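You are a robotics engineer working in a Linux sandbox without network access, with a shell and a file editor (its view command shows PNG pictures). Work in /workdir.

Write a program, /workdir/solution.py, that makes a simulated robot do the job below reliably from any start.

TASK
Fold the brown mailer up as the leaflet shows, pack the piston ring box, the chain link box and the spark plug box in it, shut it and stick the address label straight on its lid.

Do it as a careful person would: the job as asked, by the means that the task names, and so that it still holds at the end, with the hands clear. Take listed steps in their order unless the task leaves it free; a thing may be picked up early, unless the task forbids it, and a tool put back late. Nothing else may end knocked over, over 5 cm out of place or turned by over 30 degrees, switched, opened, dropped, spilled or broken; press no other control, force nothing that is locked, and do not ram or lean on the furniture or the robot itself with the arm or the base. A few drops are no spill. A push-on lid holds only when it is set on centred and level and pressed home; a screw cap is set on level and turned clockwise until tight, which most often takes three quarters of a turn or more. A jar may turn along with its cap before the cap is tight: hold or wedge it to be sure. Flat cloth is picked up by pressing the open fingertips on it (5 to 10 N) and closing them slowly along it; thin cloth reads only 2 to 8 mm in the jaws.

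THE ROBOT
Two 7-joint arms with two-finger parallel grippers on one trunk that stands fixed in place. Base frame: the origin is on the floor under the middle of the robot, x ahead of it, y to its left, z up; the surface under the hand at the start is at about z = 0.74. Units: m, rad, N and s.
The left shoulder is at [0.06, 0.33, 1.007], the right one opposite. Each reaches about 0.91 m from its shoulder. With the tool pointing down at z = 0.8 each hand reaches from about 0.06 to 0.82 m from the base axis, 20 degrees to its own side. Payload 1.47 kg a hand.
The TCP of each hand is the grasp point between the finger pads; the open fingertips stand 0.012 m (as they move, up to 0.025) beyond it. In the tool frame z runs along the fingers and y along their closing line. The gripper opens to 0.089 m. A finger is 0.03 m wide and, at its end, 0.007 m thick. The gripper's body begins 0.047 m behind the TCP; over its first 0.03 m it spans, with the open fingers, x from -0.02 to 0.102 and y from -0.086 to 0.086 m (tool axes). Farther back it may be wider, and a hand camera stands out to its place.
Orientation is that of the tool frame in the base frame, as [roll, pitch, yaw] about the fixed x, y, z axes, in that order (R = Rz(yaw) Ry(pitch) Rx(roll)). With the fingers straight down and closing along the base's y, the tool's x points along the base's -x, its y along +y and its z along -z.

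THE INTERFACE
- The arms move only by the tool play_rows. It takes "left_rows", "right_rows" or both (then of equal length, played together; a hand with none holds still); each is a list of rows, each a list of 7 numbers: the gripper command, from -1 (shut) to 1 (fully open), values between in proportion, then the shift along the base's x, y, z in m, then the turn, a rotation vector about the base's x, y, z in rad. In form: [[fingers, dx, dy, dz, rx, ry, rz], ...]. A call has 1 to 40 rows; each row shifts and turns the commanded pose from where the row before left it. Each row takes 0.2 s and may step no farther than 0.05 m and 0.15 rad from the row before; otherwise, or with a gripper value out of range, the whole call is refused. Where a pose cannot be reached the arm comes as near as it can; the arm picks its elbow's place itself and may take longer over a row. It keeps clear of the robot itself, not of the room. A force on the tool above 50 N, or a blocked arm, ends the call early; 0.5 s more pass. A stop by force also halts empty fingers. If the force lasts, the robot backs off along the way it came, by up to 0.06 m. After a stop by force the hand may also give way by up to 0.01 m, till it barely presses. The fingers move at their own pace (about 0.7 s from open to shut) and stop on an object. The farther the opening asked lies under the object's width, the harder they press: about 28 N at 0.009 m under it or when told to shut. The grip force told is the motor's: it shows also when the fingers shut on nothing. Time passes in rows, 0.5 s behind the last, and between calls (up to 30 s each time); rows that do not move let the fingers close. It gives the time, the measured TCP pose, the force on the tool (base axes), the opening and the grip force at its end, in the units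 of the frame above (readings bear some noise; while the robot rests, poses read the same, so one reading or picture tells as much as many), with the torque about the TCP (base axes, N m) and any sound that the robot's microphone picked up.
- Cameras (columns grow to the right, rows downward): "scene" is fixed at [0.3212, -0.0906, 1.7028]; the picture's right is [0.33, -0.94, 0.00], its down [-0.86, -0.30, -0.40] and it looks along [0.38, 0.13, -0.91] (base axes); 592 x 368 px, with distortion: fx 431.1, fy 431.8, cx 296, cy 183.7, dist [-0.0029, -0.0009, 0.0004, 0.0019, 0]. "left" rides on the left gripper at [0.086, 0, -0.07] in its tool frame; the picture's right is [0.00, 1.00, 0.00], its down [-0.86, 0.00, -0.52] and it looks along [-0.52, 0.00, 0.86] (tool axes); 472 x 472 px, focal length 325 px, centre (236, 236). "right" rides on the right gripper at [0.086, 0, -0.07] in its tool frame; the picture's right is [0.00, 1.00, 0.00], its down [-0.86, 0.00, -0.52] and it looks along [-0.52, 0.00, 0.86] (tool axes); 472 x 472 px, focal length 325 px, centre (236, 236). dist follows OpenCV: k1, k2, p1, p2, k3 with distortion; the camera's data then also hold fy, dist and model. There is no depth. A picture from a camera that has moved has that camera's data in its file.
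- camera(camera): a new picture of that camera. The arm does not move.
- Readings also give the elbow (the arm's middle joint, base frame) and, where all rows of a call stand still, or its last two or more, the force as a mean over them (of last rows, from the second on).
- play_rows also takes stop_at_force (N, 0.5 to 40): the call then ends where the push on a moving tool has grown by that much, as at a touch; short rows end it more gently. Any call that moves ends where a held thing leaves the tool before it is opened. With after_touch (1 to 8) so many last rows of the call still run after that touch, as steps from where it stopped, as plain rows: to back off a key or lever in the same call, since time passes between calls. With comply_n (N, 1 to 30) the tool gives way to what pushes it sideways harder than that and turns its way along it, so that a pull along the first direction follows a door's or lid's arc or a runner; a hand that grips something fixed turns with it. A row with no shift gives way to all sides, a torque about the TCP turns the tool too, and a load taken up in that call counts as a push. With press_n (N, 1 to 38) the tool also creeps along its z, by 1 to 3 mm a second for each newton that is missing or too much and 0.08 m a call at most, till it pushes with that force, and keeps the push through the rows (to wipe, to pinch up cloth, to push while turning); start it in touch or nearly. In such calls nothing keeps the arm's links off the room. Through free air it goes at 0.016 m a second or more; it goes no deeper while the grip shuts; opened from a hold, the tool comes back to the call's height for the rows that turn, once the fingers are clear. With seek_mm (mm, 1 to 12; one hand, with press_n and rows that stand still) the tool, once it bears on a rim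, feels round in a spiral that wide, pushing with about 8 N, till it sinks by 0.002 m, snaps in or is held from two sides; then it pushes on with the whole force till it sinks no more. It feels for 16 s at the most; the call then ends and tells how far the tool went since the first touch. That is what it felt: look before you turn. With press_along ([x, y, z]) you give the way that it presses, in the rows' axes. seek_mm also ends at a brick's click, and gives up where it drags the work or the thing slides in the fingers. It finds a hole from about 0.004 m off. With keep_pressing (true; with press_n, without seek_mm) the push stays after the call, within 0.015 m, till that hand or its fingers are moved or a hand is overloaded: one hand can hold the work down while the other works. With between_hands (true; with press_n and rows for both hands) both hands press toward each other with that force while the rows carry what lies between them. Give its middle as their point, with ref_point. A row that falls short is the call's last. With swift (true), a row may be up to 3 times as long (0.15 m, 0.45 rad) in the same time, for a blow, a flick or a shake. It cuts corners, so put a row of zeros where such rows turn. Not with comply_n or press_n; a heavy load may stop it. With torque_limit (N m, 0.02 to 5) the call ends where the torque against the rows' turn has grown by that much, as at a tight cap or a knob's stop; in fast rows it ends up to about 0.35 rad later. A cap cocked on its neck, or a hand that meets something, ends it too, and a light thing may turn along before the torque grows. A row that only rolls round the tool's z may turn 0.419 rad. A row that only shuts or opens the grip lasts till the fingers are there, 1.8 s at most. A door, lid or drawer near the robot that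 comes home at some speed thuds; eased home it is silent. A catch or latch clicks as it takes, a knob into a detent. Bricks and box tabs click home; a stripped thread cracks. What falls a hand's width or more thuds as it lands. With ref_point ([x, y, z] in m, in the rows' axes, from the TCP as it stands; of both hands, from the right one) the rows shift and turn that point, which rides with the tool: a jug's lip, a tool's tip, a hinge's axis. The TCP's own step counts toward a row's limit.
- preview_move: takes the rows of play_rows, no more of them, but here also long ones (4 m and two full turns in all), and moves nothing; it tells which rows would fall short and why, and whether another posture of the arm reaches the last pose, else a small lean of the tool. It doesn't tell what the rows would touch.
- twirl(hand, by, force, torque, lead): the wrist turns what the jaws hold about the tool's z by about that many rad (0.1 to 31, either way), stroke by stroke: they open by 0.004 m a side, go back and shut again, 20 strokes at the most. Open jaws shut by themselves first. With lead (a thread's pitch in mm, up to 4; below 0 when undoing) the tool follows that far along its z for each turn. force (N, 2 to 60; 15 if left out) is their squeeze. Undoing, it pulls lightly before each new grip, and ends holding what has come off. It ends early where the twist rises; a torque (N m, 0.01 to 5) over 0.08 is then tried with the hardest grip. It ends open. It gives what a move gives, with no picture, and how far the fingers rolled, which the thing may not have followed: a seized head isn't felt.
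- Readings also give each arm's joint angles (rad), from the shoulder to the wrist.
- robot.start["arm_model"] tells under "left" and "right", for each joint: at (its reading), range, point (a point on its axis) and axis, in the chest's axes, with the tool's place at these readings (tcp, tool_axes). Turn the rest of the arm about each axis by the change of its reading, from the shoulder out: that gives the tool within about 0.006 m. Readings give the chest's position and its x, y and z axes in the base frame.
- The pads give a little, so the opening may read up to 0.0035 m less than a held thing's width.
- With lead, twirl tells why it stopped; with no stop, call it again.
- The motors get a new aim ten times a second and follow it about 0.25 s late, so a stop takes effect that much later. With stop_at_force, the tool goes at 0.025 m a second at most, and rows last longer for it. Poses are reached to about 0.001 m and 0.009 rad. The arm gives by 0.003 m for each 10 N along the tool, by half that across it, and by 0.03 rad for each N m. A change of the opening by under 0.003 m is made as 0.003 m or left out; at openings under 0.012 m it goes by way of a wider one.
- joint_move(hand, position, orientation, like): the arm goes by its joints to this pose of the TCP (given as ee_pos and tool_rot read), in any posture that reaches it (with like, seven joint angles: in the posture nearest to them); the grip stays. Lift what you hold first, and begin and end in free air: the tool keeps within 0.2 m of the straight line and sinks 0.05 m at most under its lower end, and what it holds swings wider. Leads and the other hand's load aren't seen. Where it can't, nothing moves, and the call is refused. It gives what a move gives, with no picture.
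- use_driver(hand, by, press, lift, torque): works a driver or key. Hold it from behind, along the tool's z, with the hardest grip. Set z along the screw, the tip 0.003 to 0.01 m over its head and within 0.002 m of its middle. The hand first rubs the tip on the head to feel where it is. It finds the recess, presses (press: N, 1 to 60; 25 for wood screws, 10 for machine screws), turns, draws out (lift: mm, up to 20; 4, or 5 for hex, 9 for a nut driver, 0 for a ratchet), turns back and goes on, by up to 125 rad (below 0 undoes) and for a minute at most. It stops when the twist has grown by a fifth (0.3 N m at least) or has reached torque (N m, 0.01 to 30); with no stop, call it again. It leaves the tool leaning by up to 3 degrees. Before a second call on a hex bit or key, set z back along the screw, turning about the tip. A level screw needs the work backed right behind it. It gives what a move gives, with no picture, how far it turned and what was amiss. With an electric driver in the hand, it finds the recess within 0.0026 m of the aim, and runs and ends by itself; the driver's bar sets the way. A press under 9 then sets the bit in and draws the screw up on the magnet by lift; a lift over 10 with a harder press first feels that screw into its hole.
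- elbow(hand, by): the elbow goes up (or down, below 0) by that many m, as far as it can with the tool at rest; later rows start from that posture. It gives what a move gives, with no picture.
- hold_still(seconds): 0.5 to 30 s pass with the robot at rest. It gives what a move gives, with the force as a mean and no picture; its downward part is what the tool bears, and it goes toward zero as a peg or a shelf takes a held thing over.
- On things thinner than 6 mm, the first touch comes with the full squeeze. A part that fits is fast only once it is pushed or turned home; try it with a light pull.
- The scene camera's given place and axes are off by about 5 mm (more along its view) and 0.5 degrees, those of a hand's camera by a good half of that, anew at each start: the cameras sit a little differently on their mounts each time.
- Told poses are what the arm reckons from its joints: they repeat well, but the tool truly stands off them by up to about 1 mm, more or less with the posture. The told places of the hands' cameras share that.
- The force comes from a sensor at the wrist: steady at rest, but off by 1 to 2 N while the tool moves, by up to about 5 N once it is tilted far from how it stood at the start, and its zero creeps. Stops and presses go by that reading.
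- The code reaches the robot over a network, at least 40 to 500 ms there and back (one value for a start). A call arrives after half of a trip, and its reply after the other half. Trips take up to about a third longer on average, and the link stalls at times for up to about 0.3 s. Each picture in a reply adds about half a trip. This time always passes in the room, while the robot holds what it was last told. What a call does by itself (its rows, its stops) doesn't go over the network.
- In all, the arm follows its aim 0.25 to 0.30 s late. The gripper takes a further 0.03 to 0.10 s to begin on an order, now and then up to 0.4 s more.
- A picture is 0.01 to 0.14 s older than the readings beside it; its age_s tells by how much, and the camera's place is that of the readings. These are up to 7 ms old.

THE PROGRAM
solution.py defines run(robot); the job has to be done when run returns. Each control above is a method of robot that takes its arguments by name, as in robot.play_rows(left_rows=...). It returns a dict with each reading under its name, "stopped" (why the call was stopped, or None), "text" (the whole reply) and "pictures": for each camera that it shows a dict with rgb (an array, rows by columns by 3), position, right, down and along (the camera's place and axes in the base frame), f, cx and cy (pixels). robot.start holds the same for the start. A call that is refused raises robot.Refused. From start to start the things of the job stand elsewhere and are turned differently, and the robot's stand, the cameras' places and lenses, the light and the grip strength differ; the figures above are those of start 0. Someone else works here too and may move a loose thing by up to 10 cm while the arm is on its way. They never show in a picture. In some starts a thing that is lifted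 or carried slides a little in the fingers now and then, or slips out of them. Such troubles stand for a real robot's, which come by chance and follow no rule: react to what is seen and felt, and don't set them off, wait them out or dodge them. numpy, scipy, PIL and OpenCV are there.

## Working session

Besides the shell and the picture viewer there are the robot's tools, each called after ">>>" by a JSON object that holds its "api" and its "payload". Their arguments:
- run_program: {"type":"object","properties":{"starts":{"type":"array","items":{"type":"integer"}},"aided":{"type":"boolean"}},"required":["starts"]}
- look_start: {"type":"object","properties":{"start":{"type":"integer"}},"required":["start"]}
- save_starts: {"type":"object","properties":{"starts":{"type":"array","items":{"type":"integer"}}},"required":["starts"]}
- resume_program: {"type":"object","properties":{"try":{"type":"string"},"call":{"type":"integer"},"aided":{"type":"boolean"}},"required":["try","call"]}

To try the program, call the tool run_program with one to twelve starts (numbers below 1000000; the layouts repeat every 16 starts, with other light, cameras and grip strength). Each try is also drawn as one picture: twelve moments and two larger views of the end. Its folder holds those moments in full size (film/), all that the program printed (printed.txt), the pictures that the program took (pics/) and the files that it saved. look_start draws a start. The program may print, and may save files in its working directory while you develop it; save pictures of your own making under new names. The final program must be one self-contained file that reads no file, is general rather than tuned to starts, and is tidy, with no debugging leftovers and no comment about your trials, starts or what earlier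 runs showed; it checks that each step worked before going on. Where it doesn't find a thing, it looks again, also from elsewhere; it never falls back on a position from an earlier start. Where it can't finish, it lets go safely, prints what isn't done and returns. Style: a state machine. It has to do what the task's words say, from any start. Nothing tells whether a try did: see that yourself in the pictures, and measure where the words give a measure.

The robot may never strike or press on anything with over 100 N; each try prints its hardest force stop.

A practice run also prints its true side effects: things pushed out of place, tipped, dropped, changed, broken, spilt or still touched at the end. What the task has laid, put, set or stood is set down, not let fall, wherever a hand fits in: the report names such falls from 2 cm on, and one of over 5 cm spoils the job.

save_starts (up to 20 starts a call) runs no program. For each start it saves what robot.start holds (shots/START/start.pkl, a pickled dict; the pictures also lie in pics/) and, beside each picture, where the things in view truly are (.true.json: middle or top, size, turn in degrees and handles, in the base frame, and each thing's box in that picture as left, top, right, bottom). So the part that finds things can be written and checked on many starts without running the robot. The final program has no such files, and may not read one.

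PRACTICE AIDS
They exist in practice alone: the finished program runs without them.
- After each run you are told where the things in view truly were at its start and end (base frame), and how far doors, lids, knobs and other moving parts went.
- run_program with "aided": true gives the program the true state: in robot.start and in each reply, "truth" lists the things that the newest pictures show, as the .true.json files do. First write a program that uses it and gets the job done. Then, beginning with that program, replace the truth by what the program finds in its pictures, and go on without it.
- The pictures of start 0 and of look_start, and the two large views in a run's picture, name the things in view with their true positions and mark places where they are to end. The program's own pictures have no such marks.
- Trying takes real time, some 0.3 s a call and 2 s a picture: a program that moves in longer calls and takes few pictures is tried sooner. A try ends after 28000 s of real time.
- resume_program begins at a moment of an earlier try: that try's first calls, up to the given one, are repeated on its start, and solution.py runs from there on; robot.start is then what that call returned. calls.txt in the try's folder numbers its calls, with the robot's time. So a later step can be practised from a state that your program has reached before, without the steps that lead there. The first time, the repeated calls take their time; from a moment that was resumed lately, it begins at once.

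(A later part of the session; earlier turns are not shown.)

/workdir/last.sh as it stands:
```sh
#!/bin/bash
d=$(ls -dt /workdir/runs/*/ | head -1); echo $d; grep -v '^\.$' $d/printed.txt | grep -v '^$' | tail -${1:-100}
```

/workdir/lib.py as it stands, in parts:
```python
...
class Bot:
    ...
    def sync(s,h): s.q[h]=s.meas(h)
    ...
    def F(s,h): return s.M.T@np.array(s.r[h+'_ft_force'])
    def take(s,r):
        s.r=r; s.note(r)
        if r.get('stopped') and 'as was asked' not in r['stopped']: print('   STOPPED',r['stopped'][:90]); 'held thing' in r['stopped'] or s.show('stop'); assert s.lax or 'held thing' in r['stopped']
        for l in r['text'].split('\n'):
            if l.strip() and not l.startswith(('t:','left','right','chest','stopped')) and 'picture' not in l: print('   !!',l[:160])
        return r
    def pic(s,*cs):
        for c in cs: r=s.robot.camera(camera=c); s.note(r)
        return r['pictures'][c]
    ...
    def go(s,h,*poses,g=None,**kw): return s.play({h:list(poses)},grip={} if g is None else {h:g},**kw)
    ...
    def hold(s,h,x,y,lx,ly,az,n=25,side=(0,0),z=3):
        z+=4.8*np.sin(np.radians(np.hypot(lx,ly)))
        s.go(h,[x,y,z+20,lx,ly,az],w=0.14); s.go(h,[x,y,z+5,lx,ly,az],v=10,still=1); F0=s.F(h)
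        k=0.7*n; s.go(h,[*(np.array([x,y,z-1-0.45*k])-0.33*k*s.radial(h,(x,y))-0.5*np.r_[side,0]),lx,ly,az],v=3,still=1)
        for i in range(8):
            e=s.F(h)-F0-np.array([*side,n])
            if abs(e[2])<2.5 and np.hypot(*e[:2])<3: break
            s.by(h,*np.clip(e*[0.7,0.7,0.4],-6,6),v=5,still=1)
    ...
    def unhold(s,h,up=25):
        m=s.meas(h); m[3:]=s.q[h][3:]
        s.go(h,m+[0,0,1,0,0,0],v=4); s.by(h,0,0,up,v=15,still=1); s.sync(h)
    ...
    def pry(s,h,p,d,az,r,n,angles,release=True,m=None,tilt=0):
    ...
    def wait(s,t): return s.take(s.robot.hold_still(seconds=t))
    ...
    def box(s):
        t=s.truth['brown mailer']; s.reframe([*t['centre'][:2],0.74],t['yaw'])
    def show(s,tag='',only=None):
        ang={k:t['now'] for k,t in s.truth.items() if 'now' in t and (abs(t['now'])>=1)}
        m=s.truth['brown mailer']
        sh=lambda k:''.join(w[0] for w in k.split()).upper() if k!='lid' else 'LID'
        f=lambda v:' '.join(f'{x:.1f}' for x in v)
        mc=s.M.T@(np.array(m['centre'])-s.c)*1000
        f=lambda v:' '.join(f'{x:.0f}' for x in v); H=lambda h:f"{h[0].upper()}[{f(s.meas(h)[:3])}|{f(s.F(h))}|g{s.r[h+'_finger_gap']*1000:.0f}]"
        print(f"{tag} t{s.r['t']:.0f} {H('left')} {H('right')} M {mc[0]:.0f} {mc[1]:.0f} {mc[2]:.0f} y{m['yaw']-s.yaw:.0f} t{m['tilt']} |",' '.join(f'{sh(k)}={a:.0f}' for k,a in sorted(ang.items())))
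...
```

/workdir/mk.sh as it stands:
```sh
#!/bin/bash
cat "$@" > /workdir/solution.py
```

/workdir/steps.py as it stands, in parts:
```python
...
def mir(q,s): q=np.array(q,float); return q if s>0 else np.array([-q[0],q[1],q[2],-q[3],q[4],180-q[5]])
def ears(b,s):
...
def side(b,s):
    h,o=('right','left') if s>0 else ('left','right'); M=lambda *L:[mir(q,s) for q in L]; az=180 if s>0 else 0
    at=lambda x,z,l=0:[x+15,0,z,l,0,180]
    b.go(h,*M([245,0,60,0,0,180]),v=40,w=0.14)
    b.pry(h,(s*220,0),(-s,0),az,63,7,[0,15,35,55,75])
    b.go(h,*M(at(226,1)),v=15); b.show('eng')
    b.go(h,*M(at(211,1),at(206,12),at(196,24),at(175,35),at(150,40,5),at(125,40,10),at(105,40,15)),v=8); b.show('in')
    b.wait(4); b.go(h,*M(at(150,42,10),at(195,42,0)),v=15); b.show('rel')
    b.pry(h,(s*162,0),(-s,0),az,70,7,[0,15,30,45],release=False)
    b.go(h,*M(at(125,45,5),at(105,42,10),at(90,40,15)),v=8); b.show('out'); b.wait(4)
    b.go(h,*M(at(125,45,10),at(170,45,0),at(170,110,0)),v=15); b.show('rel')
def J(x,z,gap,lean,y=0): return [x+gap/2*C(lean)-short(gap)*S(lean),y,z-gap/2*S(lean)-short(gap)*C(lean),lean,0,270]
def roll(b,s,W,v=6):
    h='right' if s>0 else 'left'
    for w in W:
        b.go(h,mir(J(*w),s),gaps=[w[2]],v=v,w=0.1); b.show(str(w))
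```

>>> {"api": "resume_program", "payload": {"try": "051_start13", "call": 161, "aided": true}}

```text
start 13: the program ran to its end; ended at 376 s after 9 calls; force stops 1, the hardest at 55 N; side effects: parcel right side is still touched; parcel right roll is still touched; parcel right inner is still touched; picture: runs/054_start13/film.png
truly, at the start (base frame, m): brown mailer middle [0.459, -0.053, 0.741], turned -94.0 degrees; piston ring box middle [0.447, 0.264, 0.748], turned -10.0 degrees; brown mailer inside top [0.463, -0.053, 0.743], turned -94.0 degrees; chain link box middle [0.726, 0.177, 0.748], turned 61.0 degrees; spark plug box middle [0.581, 0.235, 0.75], turned -64.0 degrees; address label middle [0.638, -0.281, 0.815], turned -114.0 degrees; brown mailer right outer wall middle [0.45, -0.175, 0.741], turned to -0.0 degrees (shut 90.0, open 0.0); brown mailer right wall top middle [0.447, -0.21, 0.741], turned to 0.0 degrees (shut 90.0, open 0.0); brown mailer right front ear middle [0.367, -0.158, 0.741], turned to -0.0 degrees (shut 90.0, open 0.0); brown mailer right inner wall middle [0.445, -0.244, 0.741], turned to 0.0 degrees (shut 90.0, open 0.0); brown mailer right back ear middle [0.535, -0.17, 0.741], turned to 0.0 degrees (shut 90.0, open 0.0); brown mailer front wall middle [0.374, -0.047, 0.741], turned to 0.0 degrees (shut 90.0, open 0.0); brown mailer left inner wall middle [0.473, 0.138, 0.741], turned to 0.0 degrees (shut 90.0, open 0.0); new cylinder barrel middle [0.44, 0.428, 0.778], turned -90.0 degrees; brown mailer back wall middle [0.544, -0.059, 0.741], turned to -0.0 degrees (shut 90.0, open 0.0); brown mailer left wall top middle [0.47, 0.104, 0.741], turned to 0.0 degrees (shut 90.0, open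 0.0)
truly, at the end (base frame, m): brown mailer middle [0.446, -0.045, 0.742], turned -89.0 degrees; piston ring box middle [0.447, 0.264, 0.748], turned -10.0 degrees; brown mailer inside top [0.45, -0.045, 0.743], turned -89.0 degrees; chain link box middle [0.726, 0.177, 0.748], turned 61.0 degrees; address label middle [0.638, -0.281, 0.815], turned -114.0 degrees; brown mailer right inner wall middle [0.447, -0.126, 0.776], turned to 101.4 degrees (shut 90.0, open 0.0); brown mailer right outer wall middle [0.447, -0.136, 0.773], turned to 89.4 degrees (shut 90.0, open 0.0); brown mailer left back ear middle [0.501, 0.067, 0.773], turned to 2.0 degrees (shut 90.0, open 0.0); brown mailer right wall top middle [0.447, -0.133, 0.806], turned to 72.2 degrees (shut 90.0, open 0.0); brown mailer right back ear middle [0.481, -0.132, 0.774], turned to 89.4 degrees (shut 90.0, open 0.0); brown mailer right front ear middle [0.414, -0.133, 0.773], turned to 89.4 degrees (shut 90.0, open 0.0); brown mailer left lid wing middle [0.537, 0.059, 0.847], turned to 0.3 degrees (shut 90.0, open 0.0); brown mailer left outer wall middle [0.444, 0.078, 0.743], turned to 0.1 degrees (shut 90.0, open 0.0); brown mailer left wall top middle [0.444, 0.113, 0.743], turned to -0.0 degrees (shut 90.0, open 0.0); brown mailer back wall middle [0.503, -0.044, 0.773], turned to 83.6 degrees (shut 90.0, open 0.0); brown mailer front wall middle [0.389, -0.046, 0.773], turned to 85.7 degrees (shut 90.0, open 0.0)
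truly, parts that move: brown mailer right outer wall turns from 90 (shut) to 0 (open) degrees: -0 at the start, -0 to 90.5 on the way, 89.4 at the end; brown mailer right wall top turns from 90 (shut) to 0 (open) degrees: 0 at the start, 0 to 72.9 on the way, 72.2 at the end; brown mailer right front ear turns from 90 (shut) to 0 (open) degrees: -0 at the start, -0 to 91 on the way, 89.4 at the end; brown mailer right inner wall turns from 90 (shut) to 0 (open) degrees: 0 at the start, 0 to 110 on the way, 101.4 at the end; brown mailer right back ear turns from 90 (shut) to 0 (open) degrees: 0 at the start, 0 to 90.7 on the way, 89.4 at the end; brown mailer front wall turns from 90 (shut) to 0 (open) degrees: 0 at the start, 0 to 91.2 on the way, 85.7 at the end; brown mailer left inner wall turns from 90 (shut) to 0 (open) degrees: 0 at the start, -0.1 to 0 on the way, -0.1 at the end; brown mailer back wall turns from 90 (shut) to 0 (open) degrees: -0 at the start, -0 to 91.2 on the way, 83.6 at the end
   !! stops so far: 1, the hardest at 55 N
open t364 L[-104 69 29|-0 -0 -0|g0] R[83 14 22|0 0 -0|g21] M 1 -1 3 y1 t1 | BW=87 FW=86 LBE=2 RBE=89 RFE=89 RIW=107 ROW=89 RWT=61
   !! stops so far: 1, the hardest at 55 N
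   !! stops so far: 1, the hardest at 55 N
19 t367 L[-104 69 29|-0 0 -0|g0] R[80 14 20|0 -0 5|g20] M -2 -0 1 y1 t0 | BW=86 FW=86 LBE=2 RBE=89 RFE=89 RIW=107 ROW=89 RWT=61
   !! stops so far: 1, the hardest at 55 N
16 t368 L[-104 69 29|-0 0 -0|g0] R[80 14 19|1 -1 10|g21] M -2 -0 1 y1 t0 | BW=86 FW=86 LBE=2 RBE=89 RFE=89 RIW=100 ROW=89 RWT=68
   !! stops so far: 1, the hardest at 55 N
13 t370 L[-104 68 29|-0 -0 -0|g0] R[79 15 18|1 -1 17|g20] M -5 -4 1 y4 t0 | BW=84 FW=86 LBE=2 RBE=89 RFE=89 RIW=101 ROW=89 RWT=72
   !! stops so far: 1, the hardest at 55 N
10 t371 L[-104 68 29|-0 -0 -1|g0] R[79 15 17|3 -2 22|g20] M -5 -4 1 y4 t0 | BW=84 FW=86 LBE=2 RBE=89 RFE=89 RIW=101 ROW=90 RWT=73
   !! stops so far: 1, the hardest at 55 N
7 t373 L[-104 68 29|-0 -0 -0|g0] R[79 15 17|4 -5 31|g20] M -5 -4 1 y4 t0 | BW=84 FW=86 LBE=2 RBE=89 RFE=89 RIW=100 ROW=90 RWT=73
   !! stops so far: 1, the hardest at 55 N
13 t374 L[-104 68 29|-0 -0 -0|g0] R[79 15 16|-0 -3 29|g17] M -5 -3 2 y4 t0 | BW=84 FW=86 LBE=2 RBE=89 RFE=89 RIW=101 ROW=89 RWT=73
   !! stops so far: 1, the hardest at 55 N
0 t376 L[-104 68 29|-0 -0 -0|g0] R[79 15 16|-1 -3 29|g17] M -5 -3 2 y4 t0 | BW=84 FW=86 LBE=2 RBE=89 RFE=89 RIW=101 ROW=89 RWT=72
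```

```bash
cd /workdir && sed -i "s/'chest','stopped')/'chest','stop')/" lib.py && cat > e.py <<'E'
def run(robot):
    b=Bot(robot); b.lax=True; b.box(); b.resume=False
    b.go('right',[83,15,34,0,-28,270],g=22,v=3,still=3); b.sync('right'); b.box(); b.show('open')
    b.hold('left',-130,0,0,0,0,0) if 0 else 0
    b.go('left',[-150,96,60,-45,0,0],[-190,0,130,-20,0,-45],[-40,-3,130,-15,0,-90],v=30); b.box(); b.hold('left',-20,-3,-15,0,-90,25)
    b.go('right',[87,12,22,0,-28,270],g=0,v=3,still=4); b.show('shut'); F0=b.F('right')
    b.go('right',[87,12,22,0,-28,270],g=12.5,v=3,still=2); b.show('12')
    b.go('right',[93,12,22,0,-28,270],v=3,still=2); b.show('bias')
    for z in(19,16,13,10,7,4,2):
        b.go('right',[93,12,z,0,-28,270],v=4,still=2); b.show(z)
        if b.F('right')[2]>30: break
E
./mk.sh lib.py steps.py e.py; tail -1 runs/054*/calls.txt
```

```text
170 376.0 s play_rows
```

>>> {"api": "resume_program", "payload": {"try": "054_start13", "call": 170, "aided": true}}

```text
start 13: the program ran to its end; ended at 409 s after 18 calls; force stops 1, the hardest at 55 N; side effects: parcel is still touched; parcel right roll is still touched; picture: runs/055_start13/film.png
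truly, at the start (base frame, m): brown mailer middle [0.459, -0.053, 0.741], turned -94.0 degrees; piston ring box middle [0.447, 0.264, 0.748], turned -10.0 degrees; brown mailer inside top [0.463, -0.053, 0.743], turned -94.0 degrees; chain link box middle [0.726, 0.177, 0.748], turned 61.0 degrees; spark plug box middle [0.581, 0.235, 0.75], turned -64.0 degrees; address label middle [0.638, -0.281, 0.815], turned -114.0 degrees; brown mailer right outer wall middle [0.45, -0.175, 0.741], turned to -0.0 degrees (shut 90.0, open 0.0); brown mailer right wall top middle [0.447, -0.21, 0.741], turned to 0.0 degrees (shut 90.0, open 0.0); brown mailer right front ear middle [0.367, -0.158, 0.741], turned to -0.0 degrees (shut 90.0, open 0.0); brown mailer right inner wall middle [0.445, -0.244, 0.741], turned to 0.0 degrees (shut 90.0, open 0.0); brown mailer right back ear middle [0.535, -0.17, 0.741], turned to 0.0 degrees (shut 90.0, open 0.0); brown mailer front wall middle [0.374, -0.047, 0.741], turned to 0.0 degrees (shut 90.0, open 0.0); brown mailer left inner wall middle [0.473, 0.138, 0.741], turned to 0.0 degrees (shut 90.0, open 0.0); new cylinder barrel middle [0.44, 0.428, 0.778], turned -90.0 degrees; brown mailer back wall middle [0.544, -0.059, 0.741], turned to -0.0 degrees (shut 90.0, open 0.0); brown mailer left wall top middle [0.47, 0.104, 0.741], turned to 0.0 degrees (shut 90.0, open 0.0)
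truly, at the end (base frame, m): brown mailer middle [0.443, -0.052, 0.741], turned -88.0 degrees; piston ring box middle [0.447, 0.264, 0.748], turned -10.0 degrees; brown mailer inside top [0.447, -0.052, 0.743], turned -88.0 degrees; chain link box middle [0.726, 0.177, 0.748], turned 61.0 degrees; spark plug box middle [0.581, 0.235, 0.75], turned -64.0 degrees; address label middle [0.638, -0.281, 0.815], turned -114.0 degrees; brown mailer right outer wall middle [0.446, -0.143, 0.773], turned to 90.0 degrees (shut 90.0, open 0.0); brown mailer right inner wall middle [0.446, -0.136, 0.773], turned to 88.8 degrees (shut 90.0, open 0.0); brown mailer right wall top middle [0.446, -0.139, 0.804], turned to 91.7 degrees (shut 90.0, open 0.0); brown mailer right front ear middle [0.415, -0.14, 0.772], turned to 89.5 degrees (shut 90.0, open 0.0); brown mailer front wall middle [0.388, -0.054, 0.773], turned to 87.9 degrees (shut 90.0, open 0.0); brown mailer back wall middle [0.498, -0.05, 0.773], turned to 87.8 degrees (shut 90.0, open 0.0); brown mailer left outer wall middle [0.439, 0.071, 0.742], turned to 0.8 degrees (shut 90.0, open 0.0); brown mailer left back ear middle [0.493, 0.061, 0.772], turned to 2.0 degrees (shut 90.0, open 0.0); brown mailer right lid wing middle [0.531, -0.152, 0.849], turned to 0.9 degrees (shut 90.0, open 0.0); brown mailer lid middle [0.528, -0.049, 0.848], turned to -31.0 degrees (shut 90.0, open 0.0)
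truly, parts that move: brown mailer right outer wall turns from 90 (shut) to 0 (open) degrees: -0 at the start, -0 to 90.4 on the way, 90 at the end; brown mailer right wall top turns from 90 (shut) to 0 (open) degrees: 0 at the start, 0 to 91.7 on the way, 91.7 at the end; brown mailer right front ear turns from 90 (shut) to 0 (open) degrees: -0 at the start, -0 to 89.9 on the way, 89.5 at the end; brown mailer right inner wall turns from 90 (shut) to 0 (open) degrees: 0 at the start, 0 to 119.2 on the way, 88.8 at the end; brown mailer right back ear turns from 90 (shut) to 0 (open) degrees: 0 at the start, 0 to 0 on the way, 0 at the end; brown mailer front wall turns from 90 (shut) to 0 (open) degrees: 0 at the start, 0 to 87.9 on the way, 87.9 at the end; brown mailer left inner wall turns from 90 (shut) to 0 (open) degrees: 0 at the start, 0 to 0 on the way, -0 at the end; brown mailer back wall turns from 90 (shut) to 0 (open) degrees: -0 at the start, -0 to 88.9 on the way, 87.8 at the end
open t379 L[-98 85 29|-0 -0 -0|g0] R[82 14 24|1 0 -0|g23] M 0 0 3 y0 t1 | BW=83 FW=86 LBE=2 RFE=89 RIW=103 ROW=89 RWT=63
shut t396 L[-21 -4 3|-0 -0 23|g0] R[87 14 23|-0 4 0|g9] M 0 0 1 y0 t0 | BW=83 FW=86 LBE=2 LFE=-8 LID=-31 RFE=90 RIW=119 ROW=90 RWT=60
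12 t397 L[-21 -4 3|-0 -0 23|g0] R[88 12 22|-1 0 0|g12] M 0 0 1 y0 t0 | BW=83 FW=86 LBE=2 LFE=-8 LID=-31 RFE=90 RIW=118 ROW=90 RWT=60
bias t399 L[-21 -4 3|0 -0 23|g0] R[90 12 22|-6 2 -2|g13] M 0 0 1 y0 t0 | BW=83 FW=86 LBE=2 LFE=-8 LID=-31 RFE=90 RIW=118 ROW=90 RWT=61
19 t400 L[-21 -4 3|0 0 23|g0] R[89 12 22|-5 -0 4|g13] M 0 0 1 y0 t0 | BW=83 FW=86 LBE=2 LFE=-8 LID=-31 RFE=90 RIW=118 ROW=90 RWT=62
16 t402 L[-21 -4 3|0 -0 23|g0] R[90 12 19|-6 -0 5|g13] M 0 0 1 y0 t0 | BW=83 FW=86 LBE=2 LFE=-8 LID=-31 RFE=90 RIW=117 ROW=90 RWT=63
13 t403 L[-21 -4 3|1 0 22|g0] R[90 12 17|-5 -2 11|g13] M 0 0 1 y0 t0 | BW=83 FW=86 LBE=2 LFE=-8 LID=-31 RFE=90 RIW=104 ROW=90 RWT=76
   !! heard: click, click
10 t404 L[-21 -4 3|1 0 22|g0] R[89 12 16|-4 -3 16|g13] M 0 0 1 y0 t0 | BW=87 FW=87 LBE=2 LFE=-8 LID=-31 RFE=90 RIW=100 ROW=90 RWT=80
7 t406 L[-21 -4 3|1 0 22|g0] R[89 12 15|-2 -5 23|g12] M 0 0 1 y0 t0 | BW=88 FW=88 LBE=2 LFE=-8 LID=-31 RFE=90 RIW=94 ROW=90 RWT=86
4 t407 L[-21 -4 3|1 1 22|g0] R[89 12 14|-1 -7 30|g12] M 0 0 1 y0 t0 | BW=88 FW=88 LBE=2 LFE=-8 LID=-31 RFE=90 RIW=91 ROW=90 RWT=90
2 t408 L[-21 -4 3|1 1 22|g0] R[89 12 14|-1 -9 34|g12] M 0 0 1 y0 t0 | BW=88 FW=88 LBE=2 LFE=-8 LID=-31 RFE=90 RIW=89 ROW=90 RWT=92
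```

```bash
cd /workdir
python3 - <<'E'
s=open('steps.py').read(); s=s[:s.index('def roll')]
s+='''def roll(b,s):
    h='right' if s>0 else 'left'; M=lambda *L:[mir(q,s) for q in L]
    b.go(h,*M([185,0,120,10,0,262]),v=30,w=0.14)
    W=[(135,112,62,25),(110,92,62,25),(76,78,60,25),(58,70,48,25),(56,58,42,18),(59,44,36,10),(62,30,32,2),(63,20,30,0)]
    b.go(h,*M(J(*W[0])),gaps=[62]); b.go(h,*M(*[J(*w) for w in W[1:]]),gaps=[w[2] for w in W[1:]],v=7); b.show('rolled')
    b.go(h,*M([86,0,20,0,0,270]),gaps=[13],v=2); b.show('13')
    b.go(h,*M([87.5,0,20,0,0,270]),g=0,still=5); b.show('shut')
    b.go(h,*M([87.5,0,20,0,0,270]),g=13,still=1)
    b.go(h,*M([88,7,24,0,-15,270],[88,12,23,0,-28,270],[93,12,22,0,-28,270]),v=6,w=0.1,still=1); b.show('bias')
    for z in(15,11,8,5,2):
        b.go(h,*M([93,12,z,0,-28,270]),v=3,still=2); b.show(z)
        if b.F(h)[2]>24: break
'''
open('steps.py','w').write(s)
E
cat > e.py <<'E'
def run(robot):
    b=Bot(robot); b.box()
    b.unhold('left',100); b.go('left',[-190,40,130,-20,0,-20],v=30,w=0.14); b.show('free')
    ears(b,-1); side(b,-1); roll(b,-1); b.pic('scene')
E
./mk.sh lib.py steps.py e.py; tail -1 runs/055*/calls.txt
```

```text
188 408.5 s play_rows
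```

>>> {"api": "resume_program", "payload": {"try": "055_start13", "call": 188, "aided": true}}

```text
start 13: the program crashed; ended at 526 s after 41 calls; force stops 1, the hardest at 50 N; side effects: parcel right side is still touched; parcel right roll is still touched; parcel left inner is still touched; picture: runs/056_start13/film.png
truly, at the start (base frame, m): brown mailer middle [0.459, -0.053, 0.741], turned -94.0 degrees; piston ring box middle [0.447, 0.264, 0.748], turned -10.0 degrees; brown mailer inside top [0.463, -0.053, 0.743], turned -94.0 degrees; chain link box middle [0.726, 0.177, 0.748], turned 61.0 degrees; spark plug box middle [0.581, 0.235, 0.75], turned -64.0 degrees; address label middle [0.638, -0.281, 0.815], turned -114.0 degrees; brown mailer right outer wall middle [0.45, -0.175, 0.741], turned to -0.0 degrees (shut 90.0, open 0.0); brown mailer right wall top middle [0.447, -0.21, 0.741], turned to 0.0 degrees (shut 90.0, open 0.0); brown mailer right front ear middle [0.367, -0.158, 0.741], turned to -0.0 degrees (shut 90.0, open 0.0); brown mailer right inner wall middle [0.445, -0.244, 0.741], turned to 0.0 degrees (shut 90.0, open 0.0); brown mailer right back ear middle [0.535, -0.17, 0.741], turned to 0.0 degrees (shut 90.0, open 0.0); brown mailer front wall middle [0.374, -0.047, 0.741], turned to 0.0 degrees (shut 90.0, open 0.0); brown mailer left inner wall middle [0.473, 0.138, 0.741], turned to 0.0 degrees (shut 90.0, open 0.0); new cylinder barrel middle [0.44, 0.428, 0.778], turned -90.0 degrees; brown mailer back wall middle [0.544, -0.059, 0.741], turned to -0.0 degrees (shut 90.0, open 0.0); brown mailer left wall top middle [0.47, 0.104, 0.741], turned to 0.0 degrees (shut 90.0, open 0.0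)
truly, at the end (base frame, m): brown mailer middle [0.45, -0.059, 0.741], turned -89.0 degrees; brown mailer inside top [0.454, -0.059, 0.743], turned -89.0 degrees; chain link box middle [0.726, 0.177, 0.748], turned 61.0 degrees; spark plug box middle [0.581, 0.235, 0.75], turned -64.0 degrees; address label middle [0.638, -0.281, 0.815], turned -114.0 degrees; brown mailer right inner wall middle [0.451, -0.143, 0.773], turned to 86.4 degrees (shut 90.0, open 0.0); brown mailer right outer wall middle [0.451, -0.15, 0.773], turned to 89.9 degrees (shut 90.0, open 0.0); brown mailer left inner wall middle [0.448, 0.048, 0.839], turned to -3.6 degrees (shut 90.0, open 0.0); brown mailer left wall top middle [0.448, 0.035, 0.808], turned to -16.9 degrees (shut 90.0, open 0.0); brown mailer right wall top middle [0.451, -0.147, 0.804], turned to 92.9 degrees (shut 90.0, open 0.0); brown mailer right front ear middle [0.42, -0.147, 0.772], turned to 89.5 degrees (shut 90.0, open 0.0); brown mailer left outer wall middle [0.448, 0.033, 0.773], turned to 87.8 degrees (shut 90.0, open 0.0); brown mailer left front ear middle [0.418, 0.026, 0.772], turned to 93.8 degrees (shut 90.0, open 0.0); brown mailer left back ear middle [0.479, 0.029, 0.772], turned to 89.3 degrees (shut 90.0, open 0.0); brown mailer left lid wing middle [0.531, 0.045, 0.849], turned to 0.3 degrees (shut 90.0, open 0.0); brown mailer back wall middle [0.504, -0.059, 0.773], turned to 89.2 degrees (shut 90.0, open 0.0)
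truly, parts that move: brown mailer right outer wall turns from 90 (shut) to 0 (open) degrees: -0 at the start, -0 to 90.4 on the way, 89.9 at the end; brown mailer right wall top turns from 90 (shut) to 0 (open) degrees: 0 at the start, 0 to 93.7 on the way, 92.9 at the end; brown mailer right front ear turns from 90 (shut) to 0 (open) degrees: -0 at the start, -0 to 90 on the way, 89.5 at the end; brown mailer right inner wall turns from 90 (shut) to 0 (open) degrees: 0 at the start, 0 to 119.2 on the way, 86.4 at the end; brown mailer right back ear turns from 90 (shut) to 0 (open) degrees: 0 at the start, 0 to 0 on the way, 0 at the end; brown mailer front wall turns from 90 (shut) to 0 (open) degrees: 0 at the start, 0 to 89.1 on the way, 89.1 at the end; brown mailer left inner wall turns from 90 (shut) to 0 (open) degrees: 0 at the start, -15.8 to 23.2 on the way, -3.6 at the end; brown mailer back wall turns from 90 (shut) to 0 (open) degrees: -0 at the start, -0 to 89.3 on the way, 89.2 at the end
2] M 2 4 1 y0 t0 | BW=89 FW=89 LBE=88 LFE=94 LIW=18 LOW=5 LWT=121 LID=-31 RFE=90 RIW=87 ROW=90 RWT=94
rel t489 L[-210 1 41|0 0 -0|g0] R[90 17 14|-0 -0 32|g12] M 2 4 1 y0 t0 | BW=89 FW=89 LBE=88 LFE=94 LIW=10 LWT=70 LID=-31 RFE=90 RIW=87 ROW=90 RWT=94
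pry 0:0.4 0:0.3 0:5.1 0:5.6 15:5.7 30:5.2 45:3.8 t505 L[-147 -1 48|-4 1 2|g0] R[91 16 14|1 -0 32|g12] M 3 4 1 y0 t0 | BW=89 FW=89 LBE=88 LFE=94 LIW=4 LOW=47 LWT=43 LID=-31 RFE=90 RIW=87 ROW=90 RWT=94
out t507 L[-103 3 58|-8 -10 33|g0] R[92 17 14|2 1 31|g12] M 5 5 1 y-1 t0 | BW=89 FW=89 LBE=92 LFE=94 LIW=-16 LOW=90 LID=-31 RFE=90 RIW=87 ROW=90 RWT=94
rel t515 L[-185 1 110|0 0 -0|g0] R[92 17 14|1 0 32|g12] M 4 5 1 y-1 t0 | BW=89 FW=89 LBE=92 LFE=94 LIW=-1 LOW=49 LID=-31 RFE=90 RIW=87 ROW=90 RWT=94
   STOPPED stopped in row 18 (left hand): the force on the tool passed its limit at 50 N (the reading
stop t525 L[-78 2 67|-2 -1 4|g42] R[94 17 14|2 -1 5|g12] M 7 7 1 y-1 t0 | BW=89 FW=89 LBE=89 LFE=94 LIW=-4 LOW=87 LWT=-16 LID=-31 RFE=90 RIW=86 ROW=90 RWT=93
Traceback (most recent call last):
  File "solution.py", line 235, in run
    ears(b,-1); side(b,-1); roll(b,-1); b.pic('scene')
                            ~~~~^^^^^^
  File "solution.py", line 224, in roll
    b.go(h,*M(J(*W[0])),gaps=[62]); b.go(h,*M(*[J(*w) for w in W[1:]]),gaps=[w[2] for w in W[1:]],v=7); b.show('rolled')
                                    ~~~~^^^^^^^^^^^^^^^^^^^^^^^^^^^^^^^^^^^^^^^^^^^^^^^^^^^^^^^^^^^^^^
  File "solution.py", line 103, in go
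    def go(s,h,*poses,g=None,**kw): return s.play({h:list(poses)},grip={} if g is None else {h:g},**kw)
                                           ~~~~~~^^^^^^^^^^^^^^^^^^^^^^^^^^^^^^^^^^^^^^^^^^^^^^^^^^^^^^
  File "solution.py", line 82, in play
    r=s.take(s.robot.play_rows(**{h+'_rows':s.rows(s.q[h],seq[h][a:a+40],gs[h][a:a+40]) for h in hs},**kw))
  File "solution.py", line 53, in take
    if r.get('stopped') and 'as was asked' not in r['stopped']: print('   STOPPED',r['stopped'][:90]); 'held thing' in r['stopped'] or s.show('stop'); assert s.lax or 'held thing' in r['stopped']
                                                                                                                                                              ^^^^^^^^^^^^^^^^^^^^^^^^^^^^^^^^^^^^^
AssertionError
```

```bash
cd /workdir && ./last.sh 40 | head -16 | cut -c1-200
```

```text
/workdir/runs/056_start13/
free t415 L[-190 40 130|-0 -0 -0|g0] R[89 12 14|-0 -7 34|g12] M 0 0 2 y0 t0 | BW=88 FW=88 LBE=2 LFE=-8 LID=-31 RFE=90 RIW=88 ROW=90 RWT=93
e90 t423 L[-102 20 13|-1 0 -0|g0] R[89 14 14|-1 -5 33|g12] M 0 1 2 y0 t0 | BW=89 FW=88 LBE=86 LFE=-8 LID=-31 RFE=90 RIW=87 ROW=90 RWT=93
be t434 L[-61 24 12|-1 -1 -0|g0] R[90 15 14|-1 -3 33|g12] M 1 3 2 y0 t1 | BW=89 FW=88 LBE=149 LFE=-8 LID=-31 RFE=90 RIW=87 ROW=90 RWT=93
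rel t437 L[-135 -9 18|-0 0 -0|g0] R[90 15 14|-0 -3 32|g12] M 1 3 2 y0 t1 | BW=89 FW=88 LBE=88 LFE=-8 LID=-31 RFE=90 RIW=87 ROW=90 RWT=93
e90 t443 L[-100 -19 13|-2 -1 -0|g0] R[90 16 14|0 -2 32|g12] M 1 4 3 y-1 t1 | BW=89 FW=89 LBE=88 LFE=84 LID=-31 RFE=90 RIW=87 ROW=90 RWT=93
fe t454 L[-61 -22 12|-1 1 0|g0] R[90 16 14|0 -2 32|g12] M 1 4 2 y0 t1 | BW=89 FW=89 LBE=88 LFE=158 LID=-31 RFE=90 RIW=87 ROW=90 RWT=93
rel t457 L[-135 -10 20|-0 0 -0|g0] R[90 16 14|0 -1 32|g12] M 1 4 2 y0 t1 | BW=89 FW=89 LBE=88 LFE=94 LID=-31 RFE=90 RIW=87 ROW=90 RWT=93
pry 0:8.3 15:5.9 35:5.5 55:2.2 75:0.6 t474 L[-186 -2 55|-1 -0 0|g0] R[90 16 14|-0 -0 32|g12] M 2 4 1 y0 t0 | BW=89 FW=89 LBE=88 LFE=94 LIW=23 LOW=7 LWT=46 LID=-31 RFE=90 RIW=87 ROW=90 RWT=94
eng t478 L[-241 1 1|0 0 -0|g0] R[91 16 14|-0 -0 32|g12] M 2 4 2 y0 t0 | BW=89 FW=89 LBE=88 LFE=94 LIW=9 LWT=19 LID=-31 RFE=90 RIW=87 ROW=90 RWT=94
in t482 L[-120 1 40|-1 -0 0|g0] R[90 16 14|-0 -0 32|g12] M 2 4 1 y0 t0 | BW=89 FW=89 LBE=88 LFE=94 LIW=18 LOW=5 LWT=121 LID=-31 RFE=90 RIW=87 ROW=90 RWT=94
rel t489 L[-210 1 41|0 0 -0|g0] R[90 17 14|-0 -0 32|g12] M 2 4 1 y0 t0 | BW=89 FW=89 LBE=88 LFE=94 LIW=10 LWT=70 LID=-31 RFE=90 RIW=87 ROW=90 RWT=94
pry 0:0.4 0:0.3 0:5.1 0:5.6 15:5.7 30:5.2 45:3.8 t505 L[-147 -1 48|-4 1 2|g0] R[91 16 14|1 -0 32|g12] M 3 4 1 y0 t0 | BW=89 FW=89 LBE=88 LFE=94 LIW=4 LOW=47 LWT=43 LID=-31 RFE=90 RIW=87 ROW=90 RWT=94
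out t507 L[-103 3 58|-8 -10 33|g0] R[92 17 14|2 1 31|g12] M 5 5 1 y-1 t0 | BW=89 FW=89 LBE=92 LFE=94 LIW=-16 LOW=90 LID=-31 RFE=90 RIW=87 ROW=90 RWT=94
rel t515 L[-185 1 110|0 0 -0|g0] R[92 17 14|1 0 32|g12] M 4 5 1 y-1 t0 | BW=89 FW=89 LBE=92 LFE=94 LIW=-1 LOW=49 LID=-31 RFE=90 RIW=87 ROW=90 RWT=94
   STOPPED stopped in row 18 (left hand): the force on the tool passed its limit at 50 N (the reading
```

```bash
cd /workdir
python3 - <<'E'
s=open('steps.py').read()
a=s.index("    b.go(h,*M(at(211,1)"); z=s.index("def J(")
s=s[:a]+'''    b.go(h,*M(at(211,1),at(206,12),at(196,24),at(175,35),at(150,40,5),at(125,40,10),at(108,36,12),at(100,24,10),at(100,14,6)),v=8); b.show('in')
    b.wait(6); b.go(h,*M(at(108,36,12),at(150,42,10),at(195,42,0)),v=15); b.show('rel')
    b.pry(h,(s*160,0),(-s,0),az,68,7,[0,15,30,45],release=False)
    b.go(h,*M(at(125,45,5),at(105,42,10),at(90,40,15)),v=8); b.show('out'); b.wait(4)
    b.go(h,*M(at(125,45,10),at(170,45,0),at(170,110,0)),v=15); b.show('rel')
'''+s[z:]
open('steps.py','w').write(s)
E
cat > e.py <<'E'
def run(robot):
    b=Bot(robot); b.box()
    b.go('right',[89,12,30,0,-28,270],g=22,v=5); b.go('right',[89,0,90,0,-10,270],v=20); b.show('off')
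    b.unhold('left',100); b.go('left',[-190,40,130,-20,0,-20],v=30,w=0.14); b.box(); b.show('free')
    b.go('right',[120,0,130,0,0,270],[120,0,130,0,0,0],[35,-3,90,8,0,0],g=0,w=0.14); b.hold('right',35,-3,8,0,0,28); b.show('hold')
    ears(b,-1); side(b,-1); roll(b,-1); b.pic('scene')
E
./mk.sh lib.py steps.py e.py
```

```text
(no output)
```

>>> {"api": "resume_program", "payload": {"try": "055_start13", "call": 188, "aided": true}}

```text
start 13: the program crashed; ended at 432 s after 9 calls; force stops 1, the hardest at 55 N; side effects: parcel is still touched; picture: runs/057_start13/film.png
truly, at the start (base frame, m): brown mailer middle [0.459, -0.053, 0.741], turned -94.0 degrees; piston ring box middle [0.447, 0.264, 0.748], turned -10.0 degrees; brown mailer inside top [0.463, -0.053, 0.743], turned -94.0 degrees; chain link box middle [0.726, 0.177, 0.748], turned 61.0 degrees; spark plug box middle [0.581, 0.235, 0.75], turned -64.0 degrees; address label middle [0.638, -0.281, 0.815], turned -114.0 degrees; brown mailer right outer wall middle [0.45, -0.175, 0.741], turned to -0.0 degrees (shut 90.0, open 0.0); brown mailer right wall top middle [0.447, -0.21, 0.741], turned to 0.0 degrees (shut 90.0, open 0.0); brown mailer right front ear middle [0.367, -0.158, 0.741], turned to -0.0 degrees (shut 90.0, open 0.0); brown mailer right inner wall middle [0.445, -0.244, 0.741], turned to 0.0 degrees (shut 90.0, open 0.0); brown mailer right back ear middle [0.535, -0.17, 0.741], turned to 0.0 degrees (shut 90.0, open 0.0); brown mailer front wall middle [0.374, -0.047, 0.741], turned to 0.0 degrees (shut 90.0, open 0.0); brown mailer left inner wall middle [0.473, 0.138, 0.741], turned to 0.0 degrees (shut 90.0, open 0.0); new cylinder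 barrel middle [0.44, 0.428, 0.778], turned -90.0 degrees; brown mailer back wall middle [0.544, -0.059, 0.741], turned to -0.0 degrees (shut 90.0, open 0.0); brown mailer left wall top middle [0.47, 0.104, 0.741], turned to 0.0 degrees (shut 90.0, open 0.0)
truly, at the end (base frame, m): brown mailer middle [0.442, -0.05, 0.741], turned -88.0 degrees; piston ring box middle [0.447, 0.264, 0.748], turned -10.0 degrees; chain link box middle [0.726, 0.177, 0.748], turned 61.0 degrees; spark plug box middle [0.581, 0.235, 0.75], turned -64.0 degrees; address label middle [0.638, -0.281, 0.815], turned -114.0 degrees; brown mailer right inner wall middle [0.444, -0.134, 0.774], turned to 94.9 degrees (shut 90.0, open 0.0); brown mailer right outer wall middle [0.445, -0.141, 0.773], turned to 89.6 degrees (shut 90.0, open 0.0); brown mailer right back ear middle [0.476, -0.136, 0.772], turned to 89.5 degrees (shut 90.0, open 0.0); brown mailer right wall top middle [0.445, -0.137, 0.805], turned to 84.4 degrees (shut 90.0, open 0.0); brown mailer front wall middle [0.387, -0.052, 0.773], turned to 88.0 degrees (shut 90.0, open 0.0); brown mailer back wall middle [0.497, -0.048, 0.773], turned to 87.9 degrees (shut 90.0, open 0.0); brown mailer left lid wing middle [0.523, 0.056, 0.849], turned to 0.3 degrees (shut 90.0, open 0.0); brown mailer lid middle [0.527, -0.047, 0.848], turned to -31.1 degrees (shut 90.0, open 0.0); brown mailer right lid wing middle [0.53, -0.149, 0.849], turned to 0.9 degrees (shut 90.0, open 0.0); brown mailer left back ear middle [0.492, 0.063, 0.772], turned to 2.0 degrees (shut 90.0, open 0.0); brown mailer left inner wall middle [0.435, 0.142, 0.742], turned to 0.0 degrees (shut 90.0, open 0.0)
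truly, parts that move: brown mailer right outer wall turns from 90 (shut) to 0 (open) degrees: -0 at the start, -0 to 90 on the way, 89.6 at the end; brown mailer right wall top turns from 90 (shut) to 0 (open) degrees: 0 at the start, 0 to 91.7 on the way, 84.4 at the end; brown mailer right front ear turns from 90 (shut) to 0 (open) degrees: -0 at the start, -0 to 89.5 on the way, 89.5 at the end; brown mailer right inner wall turns from 90 (shut) to 0 (open) degrees: 0 at the start, 0 to 94.9 on the way, 94.9 at the end; brown mailer right back ear turns from 90 (shut) to 0 (open) degrees: 0 at the start, 0 to 89.5 on the way, 89.5 at the end; brown mailer front wall turns from 90 (shut) to 0 (open) degrees: 0 at the start, 0 to 88 on the way, 88 at the end; brown mailer left inner wall turns from 90 (shut) to 0 (open) degrees: 0 at the start, 0 to 0 on the way, 0 at the end; brown mailer back wall turns from 90 (shut) to 0 (open) degrees: -0 at the start, -0 to 87.9 on the way, 87.9 at the end
off t412 L[-21 -4 3|0 -0 23|g0] R[93 0 78|0 0 0|g22] M 0 0 1 y0 t0 | BW=88 FW=88 LBE=2 LID=-31 RBE=90 RFE=90 RIW=95 ROW=90 RWT=84
free t418 L[-188 42 130|-0 0 -0|g0] R[95 3 77|0 0 0|g22] M 0 0 1 y0 t0 | BW=88 FW=88 LBE=2 LID=-31 RBE=90 RFE=90 RIW=95 ROW=90 RWT=84
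   STOPPED stopped in row 7 (right hand): the force on the tool passed its limit at 55 N (the reading
stop t432 L[-188 42 130|-1 -0 -0|g0] R[39 -2 5|1 -0 2|g0] M 0 0 1 y0 t0 | BW=88 FW=88 LBE=2 LID=-31 RBE=90 RFE=90 RIW=95 ROW=90 RWT=84
Traceback (most recent call last):
  File "solution.py", line 236, in run
    b.go('right',[120,0,130,0,0,270],[120,0,130,0,0,0],[35,-3,90,8,0,0],g=0,w=0.14); b.hold('right',35,-3,8,0,0,28); b.show('hold')
                                                                                     ~~~~~~^^^^^^^^^^^^^^^^^^^^^^^^
  File "solution.py", line 110, in hold
    k=0.7*n; s.go(h,[*(np.array([x,y,z-1-0.45*k])-0.33*k*s.radial(h,(x,y))-0.5*np.r_[side,0]),lx,ly,az],v=3,still=1)
             ~~~~^^^^^^^^^^^^^^^^^^^^^^^^^^^^^^^^^^^^^^^^^^^^^^^^^^^^^^^^^^^^^^^^^^^^^^^^^^^^^^^^^^^^^^^^^^^^^^^^^^^
  File "solution.py", line 103, in go
    def go(s,h,*poses,g=None,**kw): return s.play({h:list(poses)},grip={} if g is None else {h:g},**kw)
                                           ~~~~~~^^^^^^^^^^^^^^^^^^^^^^^^^^^^^^^^^^^^^^^^^^^^^^^^^^^^^^
  File "solution.py", line 82, in play
    r=s.take(s.robot.play_rows(**{h+'_rows':s.rows(s.q[h],seq[h][a:a+40],gs[h][a:a+40]) for h in hs},**kw))
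  File "solution.py", line 53, in take
    if r.get('stopped') and 'as was asked' not in r['stopped']: print('   STOPPED',r['stopped'][:90]); 'held thing' in r['stopped'] or s.show('stop'); assert s.lax or 'held thing' in r['stopped']
                                                                                                                                                              ^^^^^^^^^^^^^^^^^^^^^^^^^^^^^^^^^^^^^
AssertionError
```

```bash
cd /workdir && cat > e.py <<'E'
def run(robot):
    b=Bot(robot); b.box()
    b.go('right',[35,-3,40,8,0,0],still=1); b.sync('right'); b.hold('right',35,-3,8,0,0,28); b.show('hold')
    ears(b,-1); side(b,-1); roll(b,-1); b.pic('scene')
E
./mk.sh lib.py steps.py e.py; tail -1 runs/057*/calls.txt
```

```text
197 431.5 s play_rows
```

>>> {"api": "resume_program", "payload": {"try": "057_start13", "call": 197, "aided": true}}

```text
start 13: the program ran to its end; ended at 567 s after 51 calls; force stops 1, the hardest at 55 N; side effects: parcel is still touched; parcel left roll is still touched; parcel front is still touched; picture: runs/058_start13/film.png
truly, at the start (base frame, m): brown mailer middle [0.459, -0.053, 0.741], turned -94.0 degrees; piston ring box middle [0.447, 0.264, 0.748], turned -10.0 degrees; brown mailer inside top [0.463, -0.053, 0.743], turned -94.0 degrees; chain link box middle [0.726, 0.177, 0.748], turned 61.0 degrees; spark plug box middle [0.581, 0.235, 0.75], turned -64.0 degrees; address label middle [0.638, -0.281, 0.815], turned -114.0 degrees; brown mailer right outer wall middle [0.45, -0.175, 0.741], turned to -0.0 degrees (shut 90.0, open 0.0); brown mailer right wall top middle [0.447, -0.21, 0.741], turned to 0.0 degrees (shut 90.0, open 0.0); brown mailer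 right front ear middle [0.367, -0.158, 0.741], turned to -0.0 degrees (shut 90.0, open 0.0); brown mailer right inner wall middle [0.445, -0.244, 0.741], turned to 0.0 degrees (shut 90.0, open 0.0); brown mailer right back ear middle [0.535, -0.17, 0.741], turned to 0.0 degrees (shut 90.0, open 0.0); brown mailer front wall middle [0.374, -0.047, 0.741], turned to 0.0 degrees (shut 90.0, open 0.0); brown mailer left inner wall middle [0.473, 0.138, 0.741], turned to 0.0 degrees (shut 90.0, open 0.0); new cylinder barrel middle [0.44, 0.428, 0.778], turned -90.0 degrees; brown mailer back wall middle [0.544, -0.059, 0.741], turned to -0.0 degrees (shut 90.0, open 0.0); brown mailer left wall top middle [0.47, 0.104, 0.741], turned to 0.0 degrees (shut 90.0, open 0.0)
truly, at the end (base frame, m): brown mailer middle [0.442, -0.052, 0.741], turned -89.0 degrees; piston ring box middle [0.447, 0.264, 0.748], turned -10.0 degrees; chain link box middle [0.726, 0.177, 0.748], turned 61.0 degrees; spark plug box middle [0.581, 0.235, 0.75], turned -64.0 degrees; address label middle [0.638, -0.281, 0.815], turned -114.0 degrees; brown mailer left outer wall middle [0.44, 0.039, 0.773], turned to 90.4 degrees (shut 90.0, open 0.0); brown mailer left inner wall middle [0.44, 0.032, 0.774], turned to 92.7 degrees (shut 90.0, open 0.0); brown mailer left wall top middle [0.44, 0.035, 0.805], turned to 87.7 degrees (shut 90.0, open 0.0); brown mailer left back ear middle [0.471, 0.036, 0.772], turned to 90.0 degrees (shut 90.0, open 0.0); brown mailer right inner wall middle [0.444, -0.135, 0.774], turned to 95.2 degrees (shut 90.0, open 0.0); brown mailer right outer wall middle [0.444, -0.143, 0.773], turned to 89.6 degrees (shut 90.0, open 0.0); brown mailer right back ear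 middle [0.475, -0.138, 0.772], turned to 89.5 degrees (shut 90.0, open 0.0); brown mailer right wall top middle [0.444, -0.139, 0.805], turned to 84.1 degrees (shut 90.0, open 0.0); brown mailer front wall middle [0.386, -0.053, 0.773], turned to 87.1 degrees (shut 90.0, open 0.0); brown mailer back wall middle [0.496, -0.05, 0.773], turned to 89.2 degrees (shut 90.0, open 0.0); brown mailer left lid wing middle [0.522, 0.053, 0.849], turned to 0.3 degrees (shut 90.0, open 0.0)
truly, parts that move: brown mailer right outer wall turns from 90 (shut) to 0 (open) degrees: -0 at the start, -0 to 90 on the way, 89.6 at the end; brown mailer right wall top turns from 90 (shut) to 0 (open) degrees: 0 at the start, 0 to 91.7 on the way, 84.1 at the end; brown mailer right front ear turns from 90 (shut) to 0 (open) degrees: -0 at the start, -0 to 89.5 on the way, 89.5 at the end; brown mailer right inner wall turns from 90 (shut) to 0 (open) degrees: 0 at the start, 0 to 95.2 on the way, 95.2 at the end; brown mailer right back ear turns from 90 (shut) to 0 (open) degrees: 0 at the start, 0 to 89.5 on the way, 89.5 at the end; brown mailer front wall turns from 90 (shut) to 0 (open) degrees: 0 at the start, 0 to 88 on the way, 87.1 at the end; brown mailer left inner wall turns from 90 (shut) to 0 (open) degrees: 0 at the start, 0 to 154.6 on the way, 92.7 at the end; brown mailer back wall turns from 90 (shut) to 0 (open) degrees: -0 at the start, -0 to 89.2 on the way, 89.2 at the end
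1 1 y0 t0 | BW=89 FW=87 LBE=90 LID=-31 RBE=90 RFE=90 RIW=95 ROW=90 RWT=84
pry 0:12.5 15:7.3 35:7.9 55:6.0 75:1.0 t500 L[-191 -2 57|-2 0 1|g0] R[36 -4 4|1 0 28|g0] M 0 0 1 y0 t0 | BW=89 FW=87 LBE=90 LIW=59 LOW=5 LID=-31 RBE=90 RFE=90 RIW=95 ROW=90 RWT=84
eng t503 L[-241 -0 1|0 0 0|g0] R[36 -4 4|0 -0 28|g0] M 0 0 1 y0 t0 | BW=89 FW=87 LBE=90 LIW=26 LID=-31 RBE=90 RFE=90 RIW=95 ROW=90 RWT=84
in t508 L[-114 0 15|1 0 2|g0] R[36 -4 4|1 -0 28|g0] M 0 0 1 y0 t0 | BW=89 FW=87 LBE=90 LIW=155 LID=-31 RBE=90 RFE=90 RIW=95 ROW=90 RWT=84
rel t518 L[-210 0 42|-0 -0 0|g0] R[36 -4 4|1 0 28|g0] M 0 0 1 y0 t0 | BW=89 FW=87 LBE=90 LIW=91 LID=-31 RBE=90 RFE=90 RIW=95 ROW=90 RWT=84
pry 0:10.8 15:6.4 30:5.5 45:10.1 t529 L[-158 -1 47|-9 -1 5|g0] R[37 -4 4|1 0 28|g0] M 1 -0 1 y0 t0 | BW=89 FW=87 LBE=90 LIW=93 LOW=41 LID=-31 RBE=90 RFE=90 RIW=95 ROW=90 RWT=84
out t531 L[-106 1 41|-2 0 0|g0] R[40 -4 4|6 -1 29|g0] M 5 2 1 y-1 t0 | BW=89 FW=87 LBE=90 LIW=92 LOW=86 LID=-31 RBE=90 RFE=90 RIW=95 ROW=90 RWT=84
rel t539 L[-185 -1 110|-0 0 -0|g0] R[40 -4 4|5 -1 29|g0] M 4 2 1 y-1 t0 | BW=89 FW=87 LBE=90 LIW=92 LOW=86 LID=-31 RBE=90 RFE=90 RIW=95 ROW=90 RWT=84
rolled t551 L[-76 0 23|3 0 4|g30] R[40 -4 4|4 -1 29|g0] M 4 2 1 y-1 t0 | BW=89 FW=87 LBE=90 LIW=139 LOW=90 LID=-31 RBE=90 RFE=90 RIW=95 ROW=90 RWT=84
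13 t553 L[-82 -1 20|7 1 -0|g15] R[38 -5 4|3 -1 28|g0] M 2 1 1 y-1 t0 | BW=89 FW=87 LBE=90 LIW=128 LOW=90 LID=-31 RBE=90 RFE=90 RIW=95 ROW=90 RWT=84
shut t555 L[-86 -1 19|6 1 0|g9] R[38 -5 4|2 -0 28|g0] M 2 1 1 y-1 t0 | BW=89 FW=87 LBE=90 LIW=122 LOW=90 LID=-31 RBE=90 RFE=90 RIW=95 ROW=90 RWT=84
bias t559 L[-88 10 24|8 -0 -1|g14] R[38 -4 4|2 -0 28|g0] M 2 1 1 y-1 t0 | BW=89 FW=87 LBE=90 LIW=124 LOW=90 LID=-31 RBE=90 RFE=90 RIW=95 ROW=90 RWT=84
15 t561 L[-88 11 19|5 -1 6|g14] R[38 -4 4|2 -0 28|g0] M 2 1 1 y-1 t0 | BW=89 FW=87 LBE=90 LIW=121 LOW=90 LID=-31 RBE=90 RFE=90 RIW=95 ROW=90 RWT=84
11 t563 L[-88 10 17|3 -2 12|g14] R[38 -4 4|2 0 28|g0] M 2 1 1 y-1 t0 | BW=89 FW=87 LBE=90 LIW=108 LOW=90 LID=-31 RBE=90 RFE=90 RIW=95 ROW=90 RWT=84
   !! heard: click, click
8 t564 L[-88 10 16|1 -3 16|g13] R[38 -4 4|2 0 28|g0] M 2 1 1 y-1 t0 | BW=89 FW=87 LBE=90 LIW=99 LOW=90 LID=-31 RBE=90 RFE=90 RIW=95 ROW=90 RWT=84
5 t566 L[-87 10 15|0 -4 23|g13] R[38 -4 4|2 1 27|g0] M 2 1 1 y-1 t0 | BW=89 FW=87 LBE=90 LIW=96 LOW=90 LID=-31 RBE=90 RFE=90 RIW=95 ROW=90 RWT=84
2 t567 L[-87 9 14|-2 -6 29|g13] R[38 -4 4|2 1 27|g0] M 2 1 1 y-1 t0 | BW=89 FW=87 LBE=90 LIW=93 LOW=90 LID=-31 RBE=90 RFE=90 RIW=95 ROW=90 RWT=84
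```

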